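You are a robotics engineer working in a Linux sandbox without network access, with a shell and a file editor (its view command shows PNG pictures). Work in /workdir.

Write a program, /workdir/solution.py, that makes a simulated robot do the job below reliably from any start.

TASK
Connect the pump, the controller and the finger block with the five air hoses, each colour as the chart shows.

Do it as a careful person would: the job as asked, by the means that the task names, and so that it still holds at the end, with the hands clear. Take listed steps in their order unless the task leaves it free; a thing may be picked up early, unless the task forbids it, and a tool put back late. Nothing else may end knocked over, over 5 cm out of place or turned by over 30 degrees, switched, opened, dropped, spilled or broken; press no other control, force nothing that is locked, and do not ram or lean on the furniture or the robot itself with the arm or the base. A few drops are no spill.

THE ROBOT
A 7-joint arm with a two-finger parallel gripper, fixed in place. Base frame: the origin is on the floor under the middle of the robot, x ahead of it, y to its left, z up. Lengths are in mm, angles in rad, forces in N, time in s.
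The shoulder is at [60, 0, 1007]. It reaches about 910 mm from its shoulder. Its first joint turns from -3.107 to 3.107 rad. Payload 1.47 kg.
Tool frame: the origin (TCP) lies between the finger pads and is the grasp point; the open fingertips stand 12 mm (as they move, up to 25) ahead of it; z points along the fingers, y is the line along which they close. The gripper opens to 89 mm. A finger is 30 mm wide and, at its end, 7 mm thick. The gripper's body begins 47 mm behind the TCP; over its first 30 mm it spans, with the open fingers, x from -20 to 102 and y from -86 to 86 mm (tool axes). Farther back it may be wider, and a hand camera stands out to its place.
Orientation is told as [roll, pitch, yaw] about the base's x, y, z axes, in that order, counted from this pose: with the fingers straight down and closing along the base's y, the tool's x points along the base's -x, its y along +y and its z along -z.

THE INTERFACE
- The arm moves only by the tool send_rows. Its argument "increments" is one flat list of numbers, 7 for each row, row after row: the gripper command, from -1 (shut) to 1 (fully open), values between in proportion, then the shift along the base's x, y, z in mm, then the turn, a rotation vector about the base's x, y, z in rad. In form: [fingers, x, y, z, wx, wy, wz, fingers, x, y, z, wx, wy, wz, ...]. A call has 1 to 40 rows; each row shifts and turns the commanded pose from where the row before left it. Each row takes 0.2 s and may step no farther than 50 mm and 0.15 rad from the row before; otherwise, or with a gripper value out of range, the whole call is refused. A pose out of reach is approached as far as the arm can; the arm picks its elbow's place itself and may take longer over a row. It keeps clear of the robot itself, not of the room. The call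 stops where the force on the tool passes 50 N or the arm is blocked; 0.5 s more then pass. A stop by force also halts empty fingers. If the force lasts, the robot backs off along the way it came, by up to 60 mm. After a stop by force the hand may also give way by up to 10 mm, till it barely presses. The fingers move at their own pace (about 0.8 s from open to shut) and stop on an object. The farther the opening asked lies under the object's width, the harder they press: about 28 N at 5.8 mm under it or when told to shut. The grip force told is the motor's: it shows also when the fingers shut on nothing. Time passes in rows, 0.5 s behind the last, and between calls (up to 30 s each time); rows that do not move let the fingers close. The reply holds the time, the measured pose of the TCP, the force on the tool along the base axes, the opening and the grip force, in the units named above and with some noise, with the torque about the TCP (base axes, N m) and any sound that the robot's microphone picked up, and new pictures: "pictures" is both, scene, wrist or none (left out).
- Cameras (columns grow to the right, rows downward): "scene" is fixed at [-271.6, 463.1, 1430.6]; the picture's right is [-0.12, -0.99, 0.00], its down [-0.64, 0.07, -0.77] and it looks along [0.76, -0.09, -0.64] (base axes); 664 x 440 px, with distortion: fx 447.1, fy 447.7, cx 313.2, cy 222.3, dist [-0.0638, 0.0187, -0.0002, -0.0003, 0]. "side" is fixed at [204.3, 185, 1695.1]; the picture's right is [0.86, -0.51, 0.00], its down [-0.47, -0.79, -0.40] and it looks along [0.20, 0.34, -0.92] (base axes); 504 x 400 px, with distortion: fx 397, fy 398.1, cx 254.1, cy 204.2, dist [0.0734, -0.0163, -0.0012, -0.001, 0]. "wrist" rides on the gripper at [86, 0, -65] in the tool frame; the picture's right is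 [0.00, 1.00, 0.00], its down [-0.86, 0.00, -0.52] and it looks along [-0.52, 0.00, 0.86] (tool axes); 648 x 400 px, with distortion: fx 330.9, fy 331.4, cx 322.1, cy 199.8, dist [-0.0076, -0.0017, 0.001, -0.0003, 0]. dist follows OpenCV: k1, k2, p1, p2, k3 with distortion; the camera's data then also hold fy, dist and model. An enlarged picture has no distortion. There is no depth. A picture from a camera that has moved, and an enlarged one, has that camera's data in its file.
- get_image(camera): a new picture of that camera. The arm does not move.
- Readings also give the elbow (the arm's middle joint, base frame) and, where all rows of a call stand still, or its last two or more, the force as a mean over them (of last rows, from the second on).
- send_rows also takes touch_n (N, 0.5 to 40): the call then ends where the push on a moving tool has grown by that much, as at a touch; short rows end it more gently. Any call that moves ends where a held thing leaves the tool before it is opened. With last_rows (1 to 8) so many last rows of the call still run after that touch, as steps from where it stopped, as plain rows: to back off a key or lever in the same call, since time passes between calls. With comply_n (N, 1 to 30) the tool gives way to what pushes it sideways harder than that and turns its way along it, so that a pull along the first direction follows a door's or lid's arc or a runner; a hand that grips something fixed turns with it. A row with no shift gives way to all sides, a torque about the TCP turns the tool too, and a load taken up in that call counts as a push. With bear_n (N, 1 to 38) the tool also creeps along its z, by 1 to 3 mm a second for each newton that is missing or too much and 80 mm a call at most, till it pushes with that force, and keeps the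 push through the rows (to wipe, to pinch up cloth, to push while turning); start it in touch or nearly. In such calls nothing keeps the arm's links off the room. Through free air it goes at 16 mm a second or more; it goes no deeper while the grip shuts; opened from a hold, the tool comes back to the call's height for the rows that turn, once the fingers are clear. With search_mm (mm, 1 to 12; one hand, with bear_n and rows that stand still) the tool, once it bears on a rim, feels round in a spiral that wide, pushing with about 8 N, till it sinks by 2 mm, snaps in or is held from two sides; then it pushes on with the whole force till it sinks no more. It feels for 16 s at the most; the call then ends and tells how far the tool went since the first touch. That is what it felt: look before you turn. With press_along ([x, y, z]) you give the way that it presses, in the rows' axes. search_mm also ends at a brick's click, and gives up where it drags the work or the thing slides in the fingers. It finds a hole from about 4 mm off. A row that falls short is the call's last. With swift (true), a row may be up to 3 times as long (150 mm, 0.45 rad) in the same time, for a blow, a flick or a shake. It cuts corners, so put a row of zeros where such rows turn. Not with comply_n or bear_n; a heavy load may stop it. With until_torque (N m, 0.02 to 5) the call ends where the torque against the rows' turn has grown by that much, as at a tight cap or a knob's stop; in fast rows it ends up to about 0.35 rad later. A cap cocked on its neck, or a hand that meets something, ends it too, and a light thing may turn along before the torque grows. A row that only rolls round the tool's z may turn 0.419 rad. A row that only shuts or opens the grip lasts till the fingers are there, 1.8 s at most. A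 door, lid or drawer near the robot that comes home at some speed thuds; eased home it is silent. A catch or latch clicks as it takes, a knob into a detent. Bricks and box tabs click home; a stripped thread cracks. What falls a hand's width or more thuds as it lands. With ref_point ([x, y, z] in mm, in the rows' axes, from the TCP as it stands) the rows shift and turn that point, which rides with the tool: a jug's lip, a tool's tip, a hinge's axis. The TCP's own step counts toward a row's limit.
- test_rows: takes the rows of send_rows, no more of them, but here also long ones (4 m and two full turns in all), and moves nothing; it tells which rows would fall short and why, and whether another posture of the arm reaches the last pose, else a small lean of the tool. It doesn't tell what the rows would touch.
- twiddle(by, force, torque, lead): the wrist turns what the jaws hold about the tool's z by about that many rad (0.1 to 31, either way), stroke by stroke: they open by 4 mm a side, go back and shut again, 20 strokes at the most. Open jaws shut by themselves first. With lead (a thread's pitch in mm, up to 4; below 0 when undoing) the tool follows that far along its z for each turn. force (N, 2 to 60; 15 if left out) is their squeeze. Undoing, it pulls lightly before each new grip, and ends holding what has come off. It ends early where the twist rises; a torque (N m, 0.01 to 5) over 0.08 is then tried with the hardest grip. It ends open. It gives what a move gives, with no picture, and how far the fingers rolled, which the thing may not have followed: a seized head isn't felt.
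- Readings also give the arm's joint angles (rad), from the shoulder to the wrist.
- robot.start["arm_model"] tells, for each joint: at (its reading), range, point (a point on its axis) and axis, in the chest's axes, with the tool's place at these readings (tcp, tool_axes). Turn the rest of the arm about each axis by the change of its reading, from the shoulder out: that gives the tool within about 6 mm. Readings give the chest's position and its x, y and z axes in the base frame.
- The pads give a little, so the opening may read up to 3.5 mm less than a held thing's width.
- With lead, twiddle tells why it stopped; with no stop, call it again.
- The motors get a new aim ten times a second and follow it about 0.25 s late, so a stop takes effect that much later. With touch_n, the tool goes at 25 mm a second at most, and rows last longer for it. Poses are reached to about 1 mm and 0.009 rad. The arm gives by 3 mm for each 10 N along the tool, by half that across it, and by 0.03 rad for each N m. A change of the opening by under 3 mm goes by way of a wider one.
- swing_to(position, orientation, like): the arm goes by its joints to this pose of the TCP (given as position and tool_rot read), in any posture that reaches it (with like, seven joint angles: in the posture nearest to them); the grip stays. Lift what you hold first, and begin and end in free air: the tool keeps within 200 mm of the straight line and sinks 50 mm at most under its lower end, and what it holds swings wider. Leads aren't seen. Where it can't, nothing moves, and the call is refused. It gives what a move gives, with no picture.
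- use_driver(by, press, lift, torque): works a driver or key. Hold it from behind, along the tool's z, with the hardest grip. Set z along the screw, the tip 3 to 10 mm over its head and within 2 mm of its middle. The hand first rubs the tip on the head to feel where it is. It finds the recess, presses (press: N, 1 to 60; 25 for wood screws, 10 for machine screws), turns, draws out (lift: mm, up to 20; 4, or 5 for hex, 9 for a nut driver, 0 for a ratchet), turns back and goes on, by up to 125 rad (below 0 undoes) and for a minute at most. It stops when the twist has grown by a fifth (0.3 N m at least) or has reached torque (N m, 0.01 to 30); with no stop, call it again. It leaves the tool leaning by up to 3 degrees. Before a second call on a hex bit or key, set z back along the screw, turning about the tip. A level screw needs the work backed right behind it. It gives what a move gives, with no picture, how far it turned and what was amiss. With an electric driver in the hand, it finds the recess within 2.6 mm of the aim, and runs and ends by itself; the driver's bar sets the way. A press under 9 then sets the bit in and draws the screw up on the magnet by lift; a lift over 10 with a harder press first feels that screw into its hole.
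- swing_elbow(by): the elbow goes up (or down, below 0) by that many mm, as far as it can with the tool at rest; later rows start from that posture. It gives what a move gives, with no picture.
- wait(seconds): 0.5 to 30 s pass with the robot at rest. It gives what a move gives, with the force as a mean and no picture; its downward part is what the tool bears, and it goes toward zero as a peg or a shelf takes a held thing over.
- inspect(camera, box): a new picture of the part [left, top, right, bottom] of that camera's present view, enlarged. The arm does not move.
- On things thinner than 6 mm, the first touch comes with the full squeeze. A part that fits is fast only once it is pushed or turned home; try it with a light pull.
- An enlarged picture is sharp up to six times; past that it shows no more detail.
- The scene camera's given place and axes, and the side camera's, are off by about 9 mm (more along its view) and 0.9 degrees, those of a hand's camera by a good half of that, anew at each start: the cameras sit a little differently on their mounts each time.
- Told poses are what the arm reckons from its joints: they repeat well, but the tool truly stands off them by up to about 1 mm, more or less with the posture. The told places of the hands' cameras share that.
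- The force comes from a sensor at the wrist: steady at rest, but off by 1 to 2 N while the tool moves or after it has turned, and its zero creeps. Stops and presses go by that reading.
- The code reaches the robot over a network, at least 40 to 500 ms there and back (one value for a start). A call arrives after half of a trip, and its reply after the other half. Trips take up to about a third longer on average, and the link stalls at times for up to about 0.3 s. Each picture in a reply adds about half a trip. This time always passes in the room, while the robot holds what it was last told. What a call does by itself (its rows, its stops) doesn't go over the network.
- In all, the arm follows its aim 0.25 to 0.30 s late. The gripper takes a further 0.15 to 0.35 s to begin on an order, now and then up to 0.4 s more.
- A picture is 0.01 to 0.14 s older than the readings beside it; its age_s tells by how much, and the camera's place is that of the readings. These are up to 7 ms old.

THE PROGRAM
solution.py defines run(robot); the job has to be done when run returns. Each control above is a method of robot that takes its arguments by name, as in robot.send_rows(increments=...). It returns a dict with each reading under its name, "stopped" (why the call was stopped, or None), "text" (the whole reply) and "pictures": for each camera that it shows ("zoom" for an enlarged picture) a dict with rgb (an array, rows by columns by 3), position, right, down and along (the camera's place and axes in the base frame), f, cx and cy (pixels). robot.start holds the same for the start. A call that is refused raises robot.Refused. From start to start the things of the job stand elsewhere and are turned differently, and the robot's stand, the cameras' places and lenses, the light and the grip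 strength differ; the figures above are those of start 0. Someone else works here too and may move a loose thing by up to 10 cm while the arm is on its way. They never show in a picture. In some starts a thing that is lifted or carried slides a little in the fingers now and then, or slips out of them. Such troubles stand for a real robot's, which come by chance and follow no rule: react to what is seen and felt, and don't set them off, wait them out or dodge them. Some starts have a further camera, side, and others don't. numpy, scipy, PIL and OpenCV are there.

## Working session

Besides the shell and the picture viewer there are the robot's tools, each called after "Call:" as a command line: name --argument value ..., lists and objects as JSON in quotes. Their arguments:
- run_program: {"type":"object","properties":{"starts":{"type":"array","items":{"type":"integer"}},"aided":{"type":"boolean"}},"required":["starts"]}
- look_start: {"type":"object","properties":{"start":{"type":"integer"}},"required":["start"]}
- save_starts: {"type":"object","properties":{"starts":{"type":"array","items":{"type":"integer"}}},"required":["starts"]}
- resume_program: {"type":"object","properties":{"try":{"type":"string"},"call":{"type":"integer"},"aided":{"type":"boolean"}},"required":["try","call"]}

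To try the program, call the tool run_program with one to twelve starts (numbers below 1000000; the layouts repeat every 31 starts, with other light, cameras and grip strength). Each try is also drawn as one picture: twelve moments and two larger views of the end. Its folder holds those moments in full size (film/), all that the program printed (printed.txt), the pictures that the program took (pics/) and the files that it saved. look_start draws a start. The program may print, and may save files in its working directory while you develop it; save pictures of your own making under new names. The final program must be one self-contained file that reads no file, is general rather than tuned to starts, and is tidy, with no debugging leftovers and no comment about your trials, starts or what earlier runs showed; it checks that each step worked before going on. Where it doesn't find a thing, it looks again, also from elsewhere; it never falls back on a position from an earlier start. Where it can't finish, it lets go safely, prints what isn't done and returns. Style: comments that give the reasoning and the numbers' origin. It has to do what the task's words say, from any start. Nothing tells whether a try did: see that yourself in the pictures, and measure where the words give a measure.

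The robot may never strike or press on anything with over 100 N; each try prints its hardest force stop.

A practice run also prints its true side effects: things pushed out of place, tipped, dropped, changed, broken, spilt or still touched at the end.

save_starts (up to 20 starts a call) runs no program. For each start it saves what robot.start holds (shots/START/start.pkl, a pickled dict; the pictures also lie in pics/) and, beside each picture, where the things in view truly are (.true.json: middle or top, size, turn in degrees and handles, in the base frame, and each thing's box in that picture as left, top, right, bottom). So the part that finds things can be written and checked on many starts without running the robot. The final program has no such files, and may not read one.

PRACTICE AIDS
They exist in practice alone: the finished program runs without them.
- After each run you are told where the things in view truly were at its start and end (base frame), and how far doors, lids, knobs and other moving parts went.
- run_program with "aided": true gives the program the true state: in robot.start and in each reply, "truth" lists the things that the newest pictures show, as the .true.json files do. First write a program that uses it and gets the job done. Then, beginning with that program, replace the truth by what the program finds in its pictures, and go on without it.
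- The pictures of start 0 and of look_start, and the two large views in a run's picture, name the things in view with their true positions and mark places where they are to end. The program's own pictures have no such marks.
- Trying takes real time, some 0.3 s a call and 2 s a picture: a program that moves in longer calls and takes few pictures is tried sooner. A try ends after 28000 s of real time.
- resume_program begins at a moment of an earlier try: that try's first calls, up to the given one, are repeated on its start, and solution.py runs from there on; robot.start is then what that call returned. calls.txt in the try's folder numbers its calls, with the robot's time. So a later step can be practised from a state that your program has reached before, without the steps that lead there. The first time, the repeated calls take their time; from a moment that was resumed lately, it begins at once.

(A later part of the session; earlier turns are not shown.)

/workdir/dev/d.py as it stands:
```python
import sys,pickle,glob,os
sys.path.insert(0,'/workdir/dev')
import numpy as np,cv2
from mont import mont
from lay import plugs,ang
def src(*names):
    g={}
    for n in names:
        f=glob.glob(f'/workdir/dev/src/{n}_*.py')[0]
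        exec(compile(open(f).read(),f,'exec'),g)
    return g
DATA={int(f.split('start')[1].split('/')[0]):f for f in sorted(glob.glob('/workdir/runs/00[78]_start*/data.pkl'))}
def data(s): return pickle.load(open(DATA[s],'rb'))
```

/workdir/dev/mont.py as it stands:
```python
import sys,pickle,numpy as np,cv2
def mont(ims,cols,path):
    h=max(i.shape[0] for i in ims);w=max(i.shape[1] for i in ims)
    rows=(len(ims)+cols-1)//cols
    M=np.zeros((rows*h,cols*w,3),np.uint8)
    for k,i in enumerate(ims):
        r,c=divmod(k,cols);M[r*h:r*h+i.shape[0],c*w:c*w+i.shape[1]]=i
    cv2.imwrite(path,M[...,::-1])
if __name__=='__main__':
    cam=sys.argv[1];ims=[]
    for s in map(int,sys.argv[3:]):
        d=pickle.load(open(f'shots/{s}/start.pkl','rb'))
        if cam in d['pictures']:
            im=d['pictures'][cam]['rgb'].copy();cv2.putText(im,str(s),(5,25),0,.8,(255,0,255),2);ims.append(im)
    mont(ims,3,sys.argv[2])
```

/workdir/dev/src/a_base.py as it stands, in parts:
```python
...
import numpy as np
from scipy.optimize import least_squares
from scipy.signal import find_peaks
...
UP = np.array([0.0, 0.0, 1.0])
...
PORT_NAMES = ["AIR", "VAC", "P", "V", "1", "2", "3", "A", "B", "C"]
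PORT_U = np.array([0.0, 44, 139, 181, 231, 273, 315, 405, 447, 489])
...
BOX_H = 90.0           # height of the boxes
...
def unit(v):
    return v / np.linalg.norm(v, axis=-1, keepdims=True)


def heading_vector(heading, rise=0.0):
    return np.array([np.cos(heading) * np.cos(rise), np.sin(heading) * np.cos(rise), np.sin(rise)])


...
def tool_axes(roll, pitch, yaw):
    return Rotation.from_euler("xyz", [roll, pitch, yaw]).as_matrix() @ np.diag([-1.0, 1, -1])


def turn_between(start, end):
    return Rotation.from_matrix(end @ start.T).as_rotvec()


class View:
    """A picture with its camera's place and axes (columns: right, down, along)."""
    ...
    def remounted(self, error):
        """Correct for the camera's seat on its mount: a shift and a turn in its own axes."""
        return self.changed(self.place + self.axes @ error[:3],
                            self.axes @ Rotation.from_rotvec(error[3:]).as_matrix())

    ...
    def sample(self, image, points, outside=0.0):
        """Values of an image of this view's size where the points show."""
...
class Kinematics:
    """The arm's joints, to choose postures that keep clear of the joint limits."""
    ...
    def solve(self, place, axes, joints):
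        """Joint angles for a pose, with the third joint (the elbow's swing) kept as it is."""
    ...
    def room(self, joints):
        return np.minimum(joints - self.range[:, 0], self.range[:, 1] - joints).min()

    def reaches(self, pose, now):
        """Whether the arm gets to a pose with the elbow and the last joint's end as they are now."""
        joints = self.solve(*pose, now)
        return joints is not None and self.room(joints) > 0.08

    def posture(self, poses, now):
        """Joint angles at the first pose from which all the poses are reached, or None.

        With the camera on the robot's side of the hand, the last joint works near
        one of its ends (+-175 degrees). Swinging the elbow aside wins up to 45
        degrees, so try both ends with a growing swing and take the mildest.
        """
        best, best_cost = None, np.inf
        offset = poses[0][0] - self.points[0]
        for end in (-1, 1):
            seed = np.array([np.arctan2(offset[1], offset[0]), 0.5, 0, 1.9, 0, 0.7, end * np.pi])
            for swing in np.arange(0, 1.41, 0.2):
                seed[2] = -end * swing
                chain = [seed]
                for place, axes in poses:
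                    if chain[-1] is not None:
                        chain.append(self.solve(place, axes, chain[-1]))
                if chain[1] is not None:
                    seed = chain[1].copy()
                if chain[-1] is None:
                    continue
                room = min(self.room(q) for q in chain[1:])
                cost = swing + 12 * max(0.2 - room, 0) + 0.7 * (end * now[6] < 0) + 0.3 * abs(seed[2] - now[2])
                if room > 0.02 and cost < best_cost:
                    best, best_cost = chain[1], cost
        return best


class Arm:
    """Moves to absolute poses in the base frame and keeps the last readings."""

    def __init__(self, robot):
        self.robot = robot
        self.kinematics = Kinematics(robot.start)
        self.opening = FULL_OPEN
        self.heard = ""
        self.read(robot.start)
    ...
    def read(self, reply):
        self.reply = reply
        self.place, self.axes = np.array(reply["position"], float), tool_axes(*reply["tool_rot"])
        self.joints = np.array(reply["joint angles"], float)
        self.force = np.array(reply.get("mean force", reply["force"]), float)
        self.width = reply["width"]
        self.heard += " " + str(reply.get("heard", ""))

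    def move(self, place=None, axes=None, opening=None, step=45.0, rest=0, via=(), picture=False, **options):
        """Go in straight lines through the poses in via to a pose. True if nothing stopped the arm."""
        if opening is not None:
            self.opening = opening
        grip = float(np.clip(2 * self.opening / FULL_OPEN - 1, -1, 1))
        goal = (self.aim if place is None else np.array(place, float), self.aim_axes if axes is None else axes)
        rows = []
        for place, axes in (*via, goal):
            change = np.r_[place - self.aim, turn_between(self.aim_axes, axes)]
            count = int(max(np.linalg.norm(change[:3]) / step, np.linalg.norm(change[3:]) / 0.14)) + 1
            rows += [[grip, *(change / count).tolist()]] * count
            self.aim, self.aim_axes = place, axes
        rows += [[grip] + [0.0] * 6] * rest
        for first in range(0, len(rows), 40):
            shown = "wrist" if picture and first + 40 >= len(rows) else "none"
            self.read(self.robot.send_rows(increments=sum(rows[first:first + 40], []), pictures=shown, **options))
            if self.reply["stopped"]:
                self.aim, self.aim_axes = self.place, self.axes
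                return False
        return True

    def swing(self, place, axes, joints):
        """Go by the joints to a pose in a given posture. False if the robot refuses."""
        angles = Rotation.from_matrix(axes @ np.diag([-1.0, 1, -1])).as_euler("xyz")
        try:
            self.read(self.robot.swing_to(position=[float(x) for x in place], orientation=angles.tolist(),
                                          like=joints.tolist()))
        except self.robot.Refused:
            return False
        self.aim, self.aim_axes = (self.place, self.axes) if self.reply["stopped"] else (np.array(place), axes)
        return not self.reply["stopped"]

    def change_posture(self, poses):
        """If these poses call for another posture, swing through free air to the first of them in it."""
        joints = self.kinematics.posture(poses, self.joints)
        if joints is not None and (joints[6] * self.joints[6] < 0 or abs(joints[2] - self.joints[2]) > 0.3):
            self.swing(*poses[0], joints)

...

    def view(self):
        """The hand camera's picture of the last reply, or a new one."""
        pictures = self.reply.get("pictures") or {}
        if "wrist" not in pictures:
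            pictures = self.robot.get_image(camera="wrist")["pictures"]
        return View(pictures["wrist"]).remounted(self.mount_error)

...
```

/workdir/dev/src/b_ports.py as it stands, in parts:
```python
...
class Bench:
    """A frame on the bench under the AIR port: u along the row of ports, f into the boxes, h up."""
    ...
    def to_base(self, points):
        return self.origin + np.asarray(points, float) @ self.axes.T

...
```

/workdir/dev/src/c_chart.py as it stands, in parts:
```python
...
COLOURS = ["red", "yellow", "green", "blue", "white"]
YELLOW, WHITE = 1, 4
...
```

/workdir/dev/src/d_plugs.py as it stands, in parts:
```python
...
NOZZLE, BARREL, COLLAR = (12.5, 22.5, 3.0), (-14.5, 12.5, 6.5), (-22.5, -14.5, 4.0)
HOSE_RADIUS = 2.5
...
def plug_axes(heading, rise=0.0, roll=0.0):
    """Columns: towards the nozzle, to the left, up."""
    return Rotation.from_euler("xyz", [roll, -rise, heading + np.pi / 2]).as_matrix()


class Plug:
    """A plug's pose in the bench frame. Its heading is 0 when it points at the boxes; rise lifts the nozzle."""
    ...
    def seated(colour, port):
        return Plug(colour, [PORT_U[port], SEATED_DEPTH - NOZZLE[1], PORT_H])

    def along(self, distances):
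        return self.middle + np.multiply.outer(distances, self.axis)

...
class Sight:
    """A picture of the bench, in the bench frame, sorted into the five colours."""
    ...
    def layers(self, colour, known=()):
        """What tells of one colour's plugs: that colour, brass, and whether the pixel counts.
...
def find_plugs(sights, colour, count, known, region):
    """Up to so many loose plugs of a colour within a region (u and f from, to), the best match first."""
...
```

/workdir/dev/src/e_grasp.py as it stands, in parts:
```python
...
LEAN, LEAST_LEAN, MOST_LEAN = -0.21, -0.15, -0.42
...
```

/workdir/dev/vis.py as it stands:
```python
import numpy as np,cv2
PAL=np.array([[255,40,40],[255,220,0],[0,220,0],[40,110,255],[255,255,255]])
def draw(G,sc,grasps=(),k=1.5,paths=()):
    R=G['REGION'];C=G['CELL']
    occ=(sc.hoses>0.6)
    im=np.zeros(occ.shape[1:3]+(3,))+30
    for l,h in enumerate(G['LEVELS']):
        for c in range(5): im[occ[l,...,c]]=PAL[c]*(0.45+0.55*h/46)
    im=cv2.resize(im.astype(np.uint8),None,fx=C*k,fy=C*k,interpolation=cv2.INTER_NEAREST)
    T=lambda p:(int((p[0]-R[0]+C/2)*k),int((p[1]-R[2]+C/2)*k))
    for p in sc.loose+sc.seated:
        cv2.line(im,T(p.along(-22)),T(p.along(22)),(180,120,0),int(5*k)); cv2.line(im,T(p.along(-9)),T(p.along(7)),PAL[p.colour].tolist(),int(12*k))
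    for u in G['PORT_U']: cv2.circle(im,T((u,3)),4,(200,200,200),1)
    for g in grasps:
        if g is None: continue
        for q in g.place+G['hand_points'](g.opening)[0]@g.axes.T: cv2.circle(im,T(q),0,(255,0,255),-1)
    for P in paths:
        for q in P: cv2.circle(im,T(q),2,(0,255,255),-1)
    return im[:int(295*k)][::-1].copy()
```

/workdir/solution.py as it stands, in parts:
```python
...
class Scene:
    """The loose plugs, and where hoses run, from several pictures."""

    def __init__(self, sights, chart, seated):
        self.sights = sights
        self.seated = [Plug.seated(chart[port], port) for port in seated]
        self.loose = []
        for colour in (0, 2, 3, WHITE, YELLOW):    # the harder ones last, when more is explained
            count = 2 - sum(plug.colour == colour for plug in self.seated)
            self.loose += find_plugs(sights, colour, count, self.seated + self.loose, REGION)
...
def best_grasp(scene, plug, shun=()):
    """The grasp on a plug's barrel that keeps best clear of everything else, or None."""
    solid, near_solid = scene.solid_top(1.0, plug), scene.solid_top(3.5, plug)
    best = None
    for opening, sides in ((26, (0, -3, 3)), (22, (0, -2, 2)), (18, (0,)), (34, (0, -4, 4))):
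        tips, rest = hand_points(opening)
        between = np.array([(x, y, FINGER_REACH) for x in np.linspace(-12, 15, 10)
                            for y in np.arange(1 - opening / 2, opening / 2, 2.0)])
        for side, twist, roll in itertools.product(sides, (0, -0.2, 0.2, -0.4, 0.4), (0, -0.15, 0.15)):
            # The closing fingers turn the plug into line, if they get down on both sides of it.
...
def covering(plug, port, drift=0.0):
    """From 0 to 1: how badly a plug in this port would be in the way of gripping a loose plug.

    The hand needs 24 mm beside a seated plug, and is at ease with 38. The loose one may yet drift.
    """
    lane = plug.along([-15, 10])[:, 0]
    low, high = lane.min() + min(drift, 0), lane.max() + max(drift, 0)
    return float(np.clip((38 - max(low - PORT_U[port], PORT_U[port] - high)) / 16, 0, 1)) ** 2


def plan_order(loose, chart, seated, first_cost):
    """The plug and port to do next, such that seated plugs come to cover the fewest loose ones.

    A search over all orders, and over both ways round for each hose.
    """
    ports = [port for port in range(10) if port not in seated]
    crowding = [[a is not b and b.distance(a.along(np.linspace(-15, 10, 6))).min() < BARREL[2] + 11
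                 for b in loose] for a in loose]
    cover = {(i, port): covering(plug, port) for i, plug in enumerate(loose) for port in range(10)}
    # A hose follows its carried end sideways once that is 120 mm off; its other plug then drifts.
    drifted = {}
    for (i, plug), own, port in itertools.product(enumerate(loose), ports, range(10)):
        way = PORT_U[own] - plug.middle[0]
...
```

```bash
cd /workdir/dev; cat > t14.py <<'EOF'
from d import *
G=src('a','b','c','d','e','f'); globals().update(G)
np.set_printoptions(precision=2,suppress=True,linewidth=170)
for s in (37,52):
  D=data(s);B=Bench(D['origin'],D['heading']);K=Kinematics(D['start'])
  print(s,B.origin,B.heading,K.points[0],K.range.T)
  def need(place,axes,end):
    place,axes=B.to_base(place),B.axes@axes
    off=place-K.points[0]; seed=np.array([np.arctan2(off[1],off[0]),.5,0,1.9,0,.7,end*np.pi])
    why=''
    for sw in np.arange(0,2.01,.1):
        seed[2]=-end*sw; q=K.solve(place,axes,seed)
        if q is None: why='n'; continue
        seed=q.copy()
        if K.room(q)>.05: return '%.1f'%sw
        why=str(1+np.minimum(q-K.range[:,0],K.range[:,1]-q).argmin())
    return ' '+why+' '
  for u in (-60,40,140,240,340,440,520):
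    print('%4d'%u,' '.join('%s/%s'%tuple(need([u,-110,27],plug_axes(np.radians(h))@tool_axes(0,LEAN,0),e) for e in (-1,1)) for h in range(-90,91,15)))
  print('ports',' '.join('%s/%s'%tuple(need([u,-25,66],plug_axes(0)@tool_axes(0,LEAN,0),e) for e in (-1,1)) for u in PORT_U))
EOF
python3 t14.py
```

```text
37 [285.57 598.08 739.78] 0.7842961978570501 [  60.    -0.1 1007.1] [[-3.05 -2.02 -3.05 -0.05 -3.05 -1.66 -3.05]
 [ 3.05  2.06  3.05  3.16  3.05  3.11  3.05]]
 -60 0.0/ 7  0.0/ 7  0.0/ 7  0.0/ 7  0.0/ 7  0.0/ 7  0.0/ 2  0.0/0.8 0.1/0.3 0.5/0.0 1.0/0.0  7 /0.0  7 /0.0
  40 0.0/ 7  0.0/ 7  0.0/ 7  0.0/ 7  0.0/ 7  0.0/ 2  0.0/1.0 0.0/0.5 0.4/0.1 0.8/0.0 1.3/0.0  7 /0.0  7 /0.0
 140 0.0/ 7  0.0/ 7  0.0/ 7  0.0/ 7  0.0/ 2  0.0/1.1 0.0/0.7 0.2/0.2 0.7/0.0 1.1/0.0  2 /0.0  7 /0.0  7 /0.0
 240 0.0/ 7  0.0/ 7  0.0/ 7  0.0/ 2  0.0/1.2 0.0/0.8 0.1/0.3 0.6/0.0 1.1/0.0  2 /0.0  7 /0.0  7 /0.0  7 /0.0
 340 0.0/ 7  0.0/ 7  0.0/ 2  0.0/1.3 0.0/0.9 0.0/0.4 0.5/0.0 1.0/0.0  2 /0.0  7 /0.0  7 /0.0  7 /0.0  7 /0.0
 440 0.0/ 7  0.0/ 7  0.0/ 2  0.0/1.0 0.0/0.5 0.4/0.0 0.8/0.0 1.3/0.0  7 /0.0  7 /0.0  7 /0.0  7 /0.0  7 /0.0
 520 0.0/ 7  0.0/ 7  0.0/1.2 0.0/0.7 0.2/0.3 0.6/0.0 1.1/0.0  7 /0.0  7 /0.0  7 /0.0  7 /0.0  7 /0.0  7 /0.0
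ports 0.0/1.2 0.0/1.0 0.0/0.7 0.0/0.6 0.1/0.4 0.3/0.2 0.5/0.1 0.8/0.0 0.9/0.0 1.0/0.0
52 [574.35 221.97 738.57] -0.00014792422770150017 [  60.2    -0.18 1007.  ] [[-3.05 -2.02 -3.05 -0.05 -3.05 -1.66 -3.05]
 [ 3.05  2.06  3.05  3.16  3.05  3.11  3.05]]
 -60 0.0/ 7  0.0/ 7  0.0/ 7  0.0/ 7  0.0/ 7  0.0/ 2  0.0/1.3 0.0/0.8 0.0/0.4 0.5/0.0 1.0/0.0  2 /0.0  7 /0.0
  40 0.0/ 7  0.0/ 7  0.0/ 7  0.0/ 7  0.0/ 2  0.0/1.4 0.0/1.0 0.0/0.6 0.5/0.0 0.9/0.0 1.3/0.0  2 /0.0  7 /0.0
 140 0.0/ 7  0.0/ 7  0.0/ 7  0.0/ 2  0.0/ 2  0.0/1.1 0.0/0.8 0.4/0.1 1.0/0.0 1.3/0.0  2 /0.0  7 /0.0  7 /0.0
 240 0.0/ 7  0.0/ 7  0.0/ 2  0.0/ 2  0.0/1.2 0.0/0.8 0.4/0.1 1.0/0.0 1.3/0.0  2 /0.0  2 /0.0  7 /0.0  7 /0.0
 340 0.0/ 7  0.0/ 2  0.0/ 2  0.0/1.2 0.0/0.8 0.3/0.2 0.9/0.0 1.2/0.0  2 /0.0  2 /0.0  7 /0.0  7 /0.0  7 /0.0
 440 0.0/ 7  0.0/ 2  0.0/1.2 0.0/0.8 0.1/0.3 0.7/0.0 1.1/0.0  2 /0.0  7 /0.0  7 /0.0  7 /0.0  7 /0.0  7 /0.0
 520 0.0/ 7  0.0/ 2  0.0/0.9 0.0/0.5 0.4/0.0 0.9/0.0 1.4/0.0  7 /0.0  7 /0.0  7 /0.0  7 /0.0  7 /0.0  7 /0.0
ports 0.0/1.1 0.0/1.0 0.0/0.8 0.1/0.6 0.4/0.3 0.6/0.0 0.8/0.0 1.0/0.0 1.1/0.0 1.3/0.0
```

```bash
cd /workdir/dev; python3 - <<'EOF'
s=open('src/a_base.py').read()
a=s.index('    def posture(self, poses, now):'); b=s.index('class Arm:')
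s=s[:a]+'''    def postures(self, pose, end):
        """Joint angles that reach a pose with the last joint near one end, from the mildest elbow swing on."""
        offset = pose[0] - self.points[0]
        joints = np.array([np.arctan2(offset[1], offset[0]), 0.5, 0, 1.9, 0, 0.7, end * np.pi])
        found = []
        for swing in np.arange(0, 1.5, 0.1):
            solved = self.solve(*pose, np.r_[joints[:2], -end * swing, joints[3:]])
            if solved is not None:
                joints = solved
                if self.room(joints) > 0.06:
                    found.append(joints)
        return found

    def posture(self, poses, now):
        """Joint angles at the first pose from which all the poses are reached, or None.

        With the camera on the robot's side of the hand, the last joint works near
        one of its ends (+-175 degrees), and it cannot change ends with a hose in
        the hand. Swinging the elbow aside wins up to 45 degrees, so take the end
        that needs the milder swing.
        """
        best, best_cost = None, np.inf
        for end in (-1, 1):
            choices = [self.postures(pose, end) for pose in poses]
            if all(choices):
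                swing = max(abs(found[0][2]) for found in choices)
                cost = swing + 0.7 * (end * now[6] < 0)
                if cost < best_cost:
                    best, best_cost = min(choices[0], key=lambda joints: abs(abs(joints[2]) - swing - 0.1)), cost
        return best


'''+s[b:]
a=s.index('        rows = []\n'); b=s.index('    def swing(self')
s=s[:a]+'''        rows, start = [], self.aim
        for place, axes in (*via, goal):
            change = np.r_[place - self.aim, turn_between(self.aim_axes, axes)]
            count = int(max(np.linalg.norm(change[:3]) / step, np.linalg.norm(change[3:]) / 0.14)) + 1
            rows += [[grip, *(change / count).tolist()]] * count
            self.aim, self.aim_axes = place, axes
        rows += [[grip] + [0.0] * 6] * rest
        for first in range(0, len(rows), 40):
            shown = "wrist" if picture and first + 40 >= len(rows) else "none"
            self.read(self.robot.send_rows(increments=sum(rows[first:first + 40], []), pictures=shown, **options))
            if self.reply["stopped"]:
                break
        if self.reply["stopped"] and "touch_n" in options and not via:
            # After a touch the robot's aim stays on the line, as far along as the tool got.
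            line = unit(self.aim - start)
            self.aim = start + line * (line @ (self.place - start))
        strayed = (np.linalg.norm(self.place - self.aim) > (10 if "touch_n" in options else 4)
                   or np.linalg.norm(turn_between(self.axes, self.aim_axes)) > 0.06)
        if strayed or (self.reply["stopped"] and "touch_n" not in options):
            self.aim, self.aim_axes = self.place, self.axes
        return not (self.reply["stopped"] or strayed)

'''+s[b:]
a=s.index('    def change_posture'); b=s.index('    def view(self)')
s=s[:a]+'''    def prepare(self, poses):
        """Take a posture that reaches all these poses, by a swing to the first if need be. False if there is none."""
        if all(self.kinematics.reaches(pose, self.joints) for pose in poses) and abs(self.joints[2]) < 1.5:
            return True
        joints = self.kinematics.posture(poses, self.joints)
        return joints is not None and self.swing(*poses[0], joints)

    def travel(self, pose, **options):
        """Go through free air to a pose."""
        self.prepare([pose])
        return self.move(*pose, **options)

'''+s[b:]
s=s.replace("True if nothing stopped the arm.","True if the arm got there.")
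open('src/a_base.py','w').write(s)
EOF
cat > src/e_grasp.py <<'EOF'


# ---------------------------------------------------------------- room for the fingers

REGION = (-180.0, 620.0, -300.0, 0.0)    # u and f, from and to: where plugs can lie
CELL = 1.5
LEVELS = np.array([2.5, 6, 10, 14, 19, 25, 32, 39, 46])    # heights at which hoses are looked for
FINGER_REACH = 23.6    # fingertips ahead of the TCP when nearly shut, by touching the bench
# The hand leans back, or its body would meet the soft fingers that stand on the finger block.
LEAN, LEAST_LEAN, MOST_LEAN = -0.21, -0.15, -0.42
GRIP_AT = -12.0        # TCP along the plug: the pads then stop 4 mm short of the box


@functools.lru_cache(maxsize=None)
def hand_points(opening):
    """Points on the undersides of the gripper, in the tool frame: fingertips, the gap between them, the rest."""
    def block(xs, ys, zs):
        return [(x, side * y, z) for x in xs for y in ys for z in zs for side in (-1, 1)]

    inner = opening / 2
    tips = block(np.linspace(-15, 15, 11), inner + np.linspace(0, 7, 4), [FINGER_REACH])
    gap = block(np.linspace(-12, 15, 10), np.arange(1, inner, 2), [FINGER_REACH])
    rest = block([-15, 15], [inner, inner + 7], np.linspace(15, -16, 5))
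    rest += block(np.linspace(-8, 8, 5), [inner + 10, inner + 13], [15, 0, -16])
    for z in np.linspace(-20, -47, 8):    # the linkage flares out
        rest += block(np.linspace(-18, 18, 5), [0, np.interp(-z, [18, 47], [inner + 13, 58])], [z])
    rest += block(np.linspace(-20, 102, 14), [0, 12, 25, 40], [-47])
    rest += block([-20, 0, 20], [66], [-70]) + block([-58], [0, 30], [-83, -118])
    return np.array(tips), np.array(gap), np.array(rest)


def map_values(values, points):
    """Values of a map over the bench (its last two axes) at these points."""
    column = np.clip(np.rint((points[..., 0] - REGION[0]) / CELL).astype(int), 0, values.shape[-1] - 1)
    row = np.clip(np.rint((points[..., 1] - REGION[2]) / CELL).astype(int), 0, values.shape[-2] - 1)
    return values[..., row, column]


class Scene:
    """The loose plugs, and where hoses run, from several pictures."""

    def __init__(self, sights, chart, seated):
        self.sights = sights
        self.seated = [Plug.seated(chart[port], port) for port in seated]
        self.loose = []
        for colour in (0, 2, 3, WHITE, YELLOW):    # the harder ones last, when more is explained
            count = 2 - sum(plug.colour == colour for plug in self.seated)
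            self.loose += find_plugs(sights, colour, count, self.seated + self.loose, REGION)

        # A hose can only be where all pictures that see the place show its colour.
        u, f = np.meshgrid(np.arange(*REGION[:2], CELL), np.arange(REGION[2], 90, CELL))
        self.cells = np.dstack([u, f, np.zeros_like(u)])
        self.hoses = np.zeros((len(COLOURS), len(LEVELS), *u.shape), np.float32)
        images = []
        for sight in sights:
            counts = sight.layers(0, self.seated + self.loose)[..., 2:]
            images.append(np.dstack([(1 - sight.colours) * counts, counts]))
        front = f[:, 0] < -2
        for level, height in enumerate(LEVELS):
            seen = np.array([sight.view.sample(image, self.cells[front] + height * UP)
                             for sight, image in zip(sights, images)])
            enough = seen[..., -1].sum(0) > (1.5 if level else 0.5)    # one picture tells no height
            self.hoses[:, level, front] = np.moveaxis(1 - seen[..., :-1].max(0), -1, 0) * enough

    def trace_hose(self, plug):
        """Points 6 mm apart along the hose that leaves a plug, as far as it can be followed (up to 150 mm)."""
        shown = gaussian_filter(self.hoses[plug.colour], (0, 0.8, 0.8))
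        paths = plug.along([[COLLAR[0]]])
        headings, scores = np.array([plug.heading - np.pi / 2]), np.zeros(1)
        levels = np.abs(LEVELS - plug.middle[2]).argmin(keepdims=True)
        turns, climbs = (grid.ravel() for grid in np.meshgrid(np.linspace(-0.3, 0.3, 7), [-1, 0, 1]))
        for _ in range(25):    # a beam search, which bridges the gaps where other hoses cross
            headings = np.add.outer(headings, turns).ravel()
            levels = np.clip(np.add.outer(levels, climbs).ravel(), 0, len(LEVELS) - 1)
            paths = np.repeat(paths, len(turns), axis=0)
            ends = np.c_[paths[:, -1, :2] + 6 * np.c_[np.cos(headings), np.sin(headings)], LEVELS[levels]]
            scores = np.add.outer(scores, -3 * turns ** 2 - 0.15 * np.abs(climbs)).ravel()
            scores += map_values(shown, ends)[levels, np.arange(len(ends))] - 0.03 * levels
            order = np.argsort(-scores)
            _, firsts = np.unique(np.c_[ends[:, :2] // CELL, levels][order], axis=0, return_index=True)
            kept = order[np.sort(firsts)[:60]]
            paths = np.concatenate([paths, ends[:, None]], axis=1)[kept]
            headings, levels, scores = headings[kept], levels[kept], scores[kept]
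        followed = np.cumsum(map_values(shown, paths[0]).max(0) - 0.35)
        return paths[0, :followed.argmax() + 1]


class Room:
    """Heights of what stands in the hand's way, but for one plug and for a stretch of its hose."""

    def __init__(self, scene, but=None, but_hose=None):
        u, f = scene.cells[..., 0], scene.cells[..., 1]
        self.solid = []
        for margin in (1.0, 3.5):
            top = np.where((f > -margin) & (u > -50) & (u < PORT_U[-1] + 50), BOX_H + margin, -99.0)
            top[(f > 25 - margin) & (np.abs(u - PORT_U[8]) < 65)] = 190    # the soft fingers
            for plug in scene.seated + scene.loose:
                if plug is not but:
                    near = (np.abs(u - plug.middle[0]) < 30) & (np.abs(f - plug.middle[1]) < 30)
                    covered = plug.distance(scene.cells[near] + plug.middle[2] * UP) < margin
                    top[near] = np.maximum(top[near], np.where(covered, plug.middle[2] + BARREL[2], -99.0))
            self.solid.append(top)
        filled = scene.hoses > 0.6
        if but_hose is not None:
            colour, path = but_hose
            own = cv2.polylines(np.zeros(u.shape, np.uint8), [((path[:, :2] - REGION[::2]) / CELL).round().astype(np.int32)],
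                                False, 1, round(11 / CELL))
            filled[colour, :, own > 0] = False
        self.hose_top = (filled.any(0) * (LEVELS + HOSE_RADIUS)[:, None, None]).max(0)

    def cost(self, place, axes, opening):
        """How awkward it is to come down to a pose: 0 if all is clear, about 1 with a hose in the way."""
        tips, gap, rest = (place + points @ axes.T for points in hand_points(opening))
        points = np.r_[tips, gap, rest]
        if (map_values(self.solid[0], points) > points[:, 2]).any():
            return np.inf
        between = map_values(self.hose_top, gap) - gap[:, 2].min()
        return (0.1 * np.sqrt((map_values(self.solid[1], points) > points[:, 2]).sum())
                + 3.0 * np.mean(map_values(self.hose_top, tips) > tips[:, 2])
                + 1.0 * np.mean(map_values(self.hose_top, rest) > rest[:, 2])
                + 1.5 * np.mean(between > 0) + 4.0 * np.mean(between > 12))


class Grasp:
    """A pose of the tool in the bench frame, for gripping a thing whose middle is at target."""

    def __init__(self, target, frame, lean, along, side, opening):
        self.target, self.opening, self.cost = target, opening, 0.0
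        self.axes = frame @ tool_axes(0, lean, 0)
        # The fingertips go 7 mm under the thing's middle, or to 1 mm over the bench.
        self.tip_height = max(1.0, target[2] - 7)
        place = target + frame @ [along, side, 0]
        lowest = (place + hand_points(opening)[0] @ self.axes.T)[:, 2].min()
        self.place = place + frame[:, 2] * (self.tip_height - lowest) / frame[2, 2]
        self.bite = (target - self.place - self.axes @ [15, 0, FINGER_REACH]) @ frame[:, 2]

    def shunned(self, failed):
        return sum(0.6 * np.exp(-np.linalg.norm(self.place - other.place) / 5) for other in failed)


def barrel_grasp(scene, plug, failed=()):
    """The grasp on a plug's barrel that keeps best clear of everything else, or None."""
    room, best = Room(scene, plug), None
    for opening, side, twist, roll in itertools.product((26, 22, 18, 34), (0, -2, 2, -4, 4),
                                                        (0, -0.12, 0.12, -0.3, 0.3), (0, -0.15, 0.15)):
        # The closing fingers turn the plug into line, if they get down on both sides of it.
        slack = opening / 2 - abs(side) - BARREL[2] - 15 * abs(np.sin(twist))
        if slack < 2:
            continue
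        grasp = Grasp(plug.middle, plug_axes(plug.heading + twist, 0.0, roll), LEAN, GRIP_AT, side, opening)
        grasp.cost = (room.cost(grasp.place, grasp.axes, opening) + grasp.shunned(failed)
                      + 0.5 * abs(twist) + abs(roll) + 0.02 * abs(side) + 0.15 / slack + 0.003 * opening)
        if grasp.bite > 2.5 and grasp.cost < (best.cost if best else np.inf):
            best = grasp
    return best


def hose_grasps(scene, plug, path, failed=()):
    """Grasps on the hose behind a plug, each with the length of hose and plug that hangs from it."""
    room, found = Room(scene, None, (plug.colour, path)), []
    for i in range(3, len(path) - 2):
        stretch = path[i - 2:i + 3]
        ahead = stretch[0] - stretch[-1]
        frame = plug_axes(np.arctan2(-ahead[0], ahead[1]))
        middle = np.r_[stretch[:, :2].mean(0), stretch[:, 2].min()]
        choices = []
        for opening, side in ((18, 0), (18, -3), (18, 3), (13, 0)):
            grasp = Grasp(middle, frame, -0.06, -1.5, side, opening)
            grasp.cost = (2 * room.cost(grasp.place, grasp.axes, opening) + grasp.shunned(failed)
                          + 0.02 * abs(side) + 0.5 / opening + 0.004 * 6 * i)
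            choices.append(grasp)
        found.append((min(choices, key=lambda grasp: grasp.cost), 6.0 * i - COLLAR[0]))
    return sorted((choice for choice in found if choice[0].cost < np.inf), key=lambda choice: choice[0].cost)


# ---------------------------------------------------------------- the order of the work

def covering(plug, port, drift=0.0):
    """From 0 to 1: how badly a plug in this port would be in the way of gripping a loose plug.

    The hand needs 24 mm beside a seated plug, and is at ease with 38. The loose one may yet drift.
    """
    lane = plug.along([-15, 10])[:, 0]
    low, high = lane.min() + min(drift, 0), lane.max() + max(drift, 0)
    return float(np.clip((38 - max(low - PORT_U[port], PORT_U[port] - high)) / 16, 0, 1)) ** 2


def crowds(other, plug):
    """Whether another plug lies where a finger has to go."""
    return other is not plug and other.distance(plug.along(np.linspace(-19, 8, 7))).min() < 17


def plan_order(loose, chart, seated, first_cost):
    """The plug and port to do next, such that seated plugs come to cover the fewest loose ones.

    A search over all orders, and over both ways round for each hose.
    """
    ports = [port for port in range(10) if port not in seated]
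    crowding = [[crowds(other, plug) for other in loose] for plug in loose]
    partners = [[j for j, other in enumerate(loose) if other.colour == plug.colour and j != i] for i, plug in enumerate(loose)]

    @functools.lru_cache(maxsize=None)
    def cover(i, port, partner_port):
        # A loose plug follows about a fifth of the way that its hose's other end is carried.
        way = 0 if partner_port is None else PORT_U[partner_port] - loose[partners[i][0]].middle[0]
        return covering(loose[i], port, 0.2 * way)

    @functools.lru_cache(maxsize=None)
    def rest(left, filled):
        best = (np.inf if left else 0.0, None, None)
        for i in left:
            plug = loose[i]
            own = next((port for port in filled if chart[port] == plug.colour), None)
            if filled:
                trouble = max(cover(i, port, own) for port in (*filled, *seated)) + 0.7 * any(crowding[i][j] for j in left)
            else:
                trouble = first_cost[i]
            for port in ports:
                if chart[port] == plug.colour and port not in filled:
                    # A long carry swings the hose about, the more so while its other end is loose.
                    weight = 0.35 if any(j in left for j in partners[i]) else 0.05
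                    cost = trouble + weight * ((PORT_U[port] - plug.middle[0]) / 200) ** 2
                    cost += rest(left - {i}, filled | {port})[0]
                    best = min(best, (cost, i, port), key=lambda choice: choice[0])
        return best

    cost, i, port = rest(frozenset(range(len(loose))), frozenset())
    return cost, loose[i], port


def lying_cost(scene, room, plug, moved, chart, coming):
    """How bad a place it is for a plug to be moved to. coming are the ports that are, or are about to be, filled."""
    grasp = Grasp(moved.middle, moved.axes, LEAN, GRIP_AT, 0, 26)
    others = [other for other in scene.loose if other is not plug]
    if moved.along(NOZZLE[1])[1] > -12 or not (-110 < moved.middle[0] < PORT_U[-1] + 55 and moved.middle[1] > -220):
        return np.inf
    return (min(room.cost(grasp.place, grasp.axes, 26), 2.0)
            + 1.5 * any(crowds(moved, other) or crowds(other, moved) for other in others)
            + 3.0 * max((covering(moved, port) for port in coming), default=0)
            + 0.4 * max(covering(moved, port) for port in range(10) if chart[port] != plug.colour)
            + 0.3 * moved.heading ** 2 + 0.003 * np.linalg.norm(moved.middle - plug.middle))


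def parking_place(scene, plug, chart, coming):
    """Where best to lay a plug that is gripped by its barrel."""
    room = Room(scene, plug, (plug.colour, scene.trace_hose(plug)))
    places = [Plug(plug.colour, [u, f, BARREL[2]]) for u in np.arange(-100, 545, 5)
              for f in np.clip(plug.middle[1] + np.array([0, -25, -50, 25]), -150, -45) if abs(u - plug.middle[0]) < 200]
    return min(places, key=lambda moved: lying_cost(scene, room, plug, moved, chart, coming))


def best_drag(scene, plug, chart, coming, failed):
    """A grasp on a plug's hose and the shift of the hand that best draws the plug clear, or None.

    The hose is limp, so the plug trails after the hand like a cart.
    """
    path = scene.trace_hose(plug)
    room = Room(scene, plug, (plug.colour, path))
    best, best_cost = None, np.inf
    for grasp, length in hose_grasps(scene, plug, path, failed)[:5]:
        back = np.arctan2(*(grasp.target - plug.middle)[1::-1])
        for turn, distance in itertools.product(np.radians([0, -25, 25, -50, 50, -75, 75]), (45, 65, 90, 120)):
            shift = distance * heading_vector(back + turn)
            middle = plug.middle[:2]
            for share in np.linspace(0.1, 1, 10):
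                hand = (grasp.target + share * shift)[:2]
                middle = hand + unit(middle - hand) * min(length, np.linalg.norm(middle - hand))
            moved = Plug(plug.colour, [*middle, BARREL[2]], np.arctan2(hand[0] - middle[0], middle[1] - hand[1]))
            way = [room.cost(grasp.place + share * shift + DRAG_LIFT * UP, grasp.axes, 6) for share in (0.25, 0.5, 0.75, 1)]
            cost = (grasp.cost + lying_cost(scene, room, plug, moved, chart, coming) + max(way)
                    + min(room.cost(grasp.place + shift + 4 * UP, grasp.axes, 13), 2.0))
            if cost < best_cost and hand[1] > REGION[2]:
                best, best_cost = (grasp, shift, moved), cost
    return best
EOF
sed -i 's/^GRIP_AT = .*/&\nDRAG_LIFT = 16.0       # a hose is drawn this high, so that the fingertips pass over lying plugs/' src/e_grasp.py
sed -i 's/^from scipy.optimize import least_squares/from scipy.ndimage import gaussian_filter\n&/' src/a_base.py
sed -i 's/im\[occ\[l,...,c\]\]/im[occ[c,l]]/; s/occ.shape\[1:3\]/occ.shape[2:]/; s/im\[:int(295\*k)\]/im[:int(315*k)]/' vis.py
cat > t10.py <<'EOF'
from d import *
import time,vis
G=src('a','b','c','d','e'); globals().update(G)
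np.set_printoptions(precision=1,suppress=True,linewidth=170)
chart=[0, 1, 0, 1, 3, 2, 4, 4, 3, 2];ims=[]
for s in (map(int,sys.argv[1:]) if sys.argv[1:] else DATA):
    D=data(s);B=Bench(D['origin'],D['heading']);t0=time.time()
    S=[Sight(View(r['pictures']['wrist']).remounted(D['mount']),B) for r in D['sur']]
    sc=Scene(S,chart,[]);t1=time.time()
    gs=[barrel_grasp(sc,p) for p in sc.loose];t2=time.time()
    c,p,port=plan_order(sc.loose,chart,[],[g.cost if g else 3 for g in gs]);t3=time.time()
    paths=[sc.trace_hose(q) for q in sc.loose]
    dr=[best_drag(sc,q,chart,[],[]) for q,g in zip(sc.loose,gs) if g is None]
    print(s,' '.join('%s%.0f:%s'%(COLOURS[p.colour][0],p.middle[0],'%.2f'%g.cost if g else '--') for p,g in zip(sc.loose,gs)),'| %.2f'%c,COLOURS[p.colour],round(p.middle[0]),PORT_NAMES[port],np.diff([t0,t1,t2,t3,time.time()]))
    print('    ',[d and (round(d[0].cost,2),d[1][:2]) for d in dr])
    ims.append(vis.draw(G,sc,[d[0] for d in dr if d],1.15,paths+[d[2].along(np.arange(-22,23,3.)) for d in dr if d]))
mont(ims,2,'v/a.png')
EOF
python3 t10.py 35 39 49 53 57 58
```

```text
35 r147:-- r169:-- g260:0.10 g216:0.11 b443:-- b462:-- w333:0.55 w312:0.58 y77:0.10 y35:0.11 | 3.05 yellow 35 VAC [4.7 0.3 0.2 1.3]
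     [(np.float64(0.19), array([-34.8, -28.5])), (np.float64(0.4), array([ 98.5, -68.5])), (np.float64(0.52), array([-31. , -57.1])), (np.float64(0.3), array([102.3, -62.8]))]
39 r133:0.11 r97:0.11 g223:0.10 g271:-- b449:0.11 b494:0.10 w283:0.32 w233:0.28 y21:0.10 y-24:0.10 | 1.68 white 283 3 [4.6 0.4 0.2 0.6]
     [(np.float64(0.37), array([   2.8, -120. ]))]
49 r131:-- r115:-- g218:0.10 g259:0.10 b416:0.10 b454:0.10 w322:0.11 w368:0.25 y36:0.10 y81:0.11 | 1.63 green 259 2 [5.  0.3 0.2 0.9]
     [(np.float64(0.85), array([ 59.9, -25.3])), (np.float64(0.41), array([-82.7, -86.9]))]
53 r126:0.10 r167:0.25 g152:0.11 g195:0.10 b453:0.10 b407:0.10 w352:0.11 w309:0.11 y1:0.10 y46:0.10 | 1.51 blue 453 B [4.8 0.4 0.2 0.3]
     []
57 r122:0.39 r164:0.52 g212:-- g236:-- b443:0.10 b489:0.10 w395:0.10 w349:0.10 y51:0.10 y109:0.10 | 2.22 blue 489 B [5.4 0.4 0.4 1. ]
     [(np.float64(0.34), array([105.7, -56.9])), (np.float64(0.18), array([ 64.4, -62.9]))]
58 r147:0.10 r101:0.10 g227:0.10 g182:0.10 b407:-- b427:-- w370:0.10 w326:0.10 y63:0.10 y18:0.11 | 1.35 red 147 P [5.5 0.4 0.2 0.9]
     [(np.float64(0.38), array([-22.4, -87.2])), (np.float64(0.16), array([ 65.7, -61.5]))]
```

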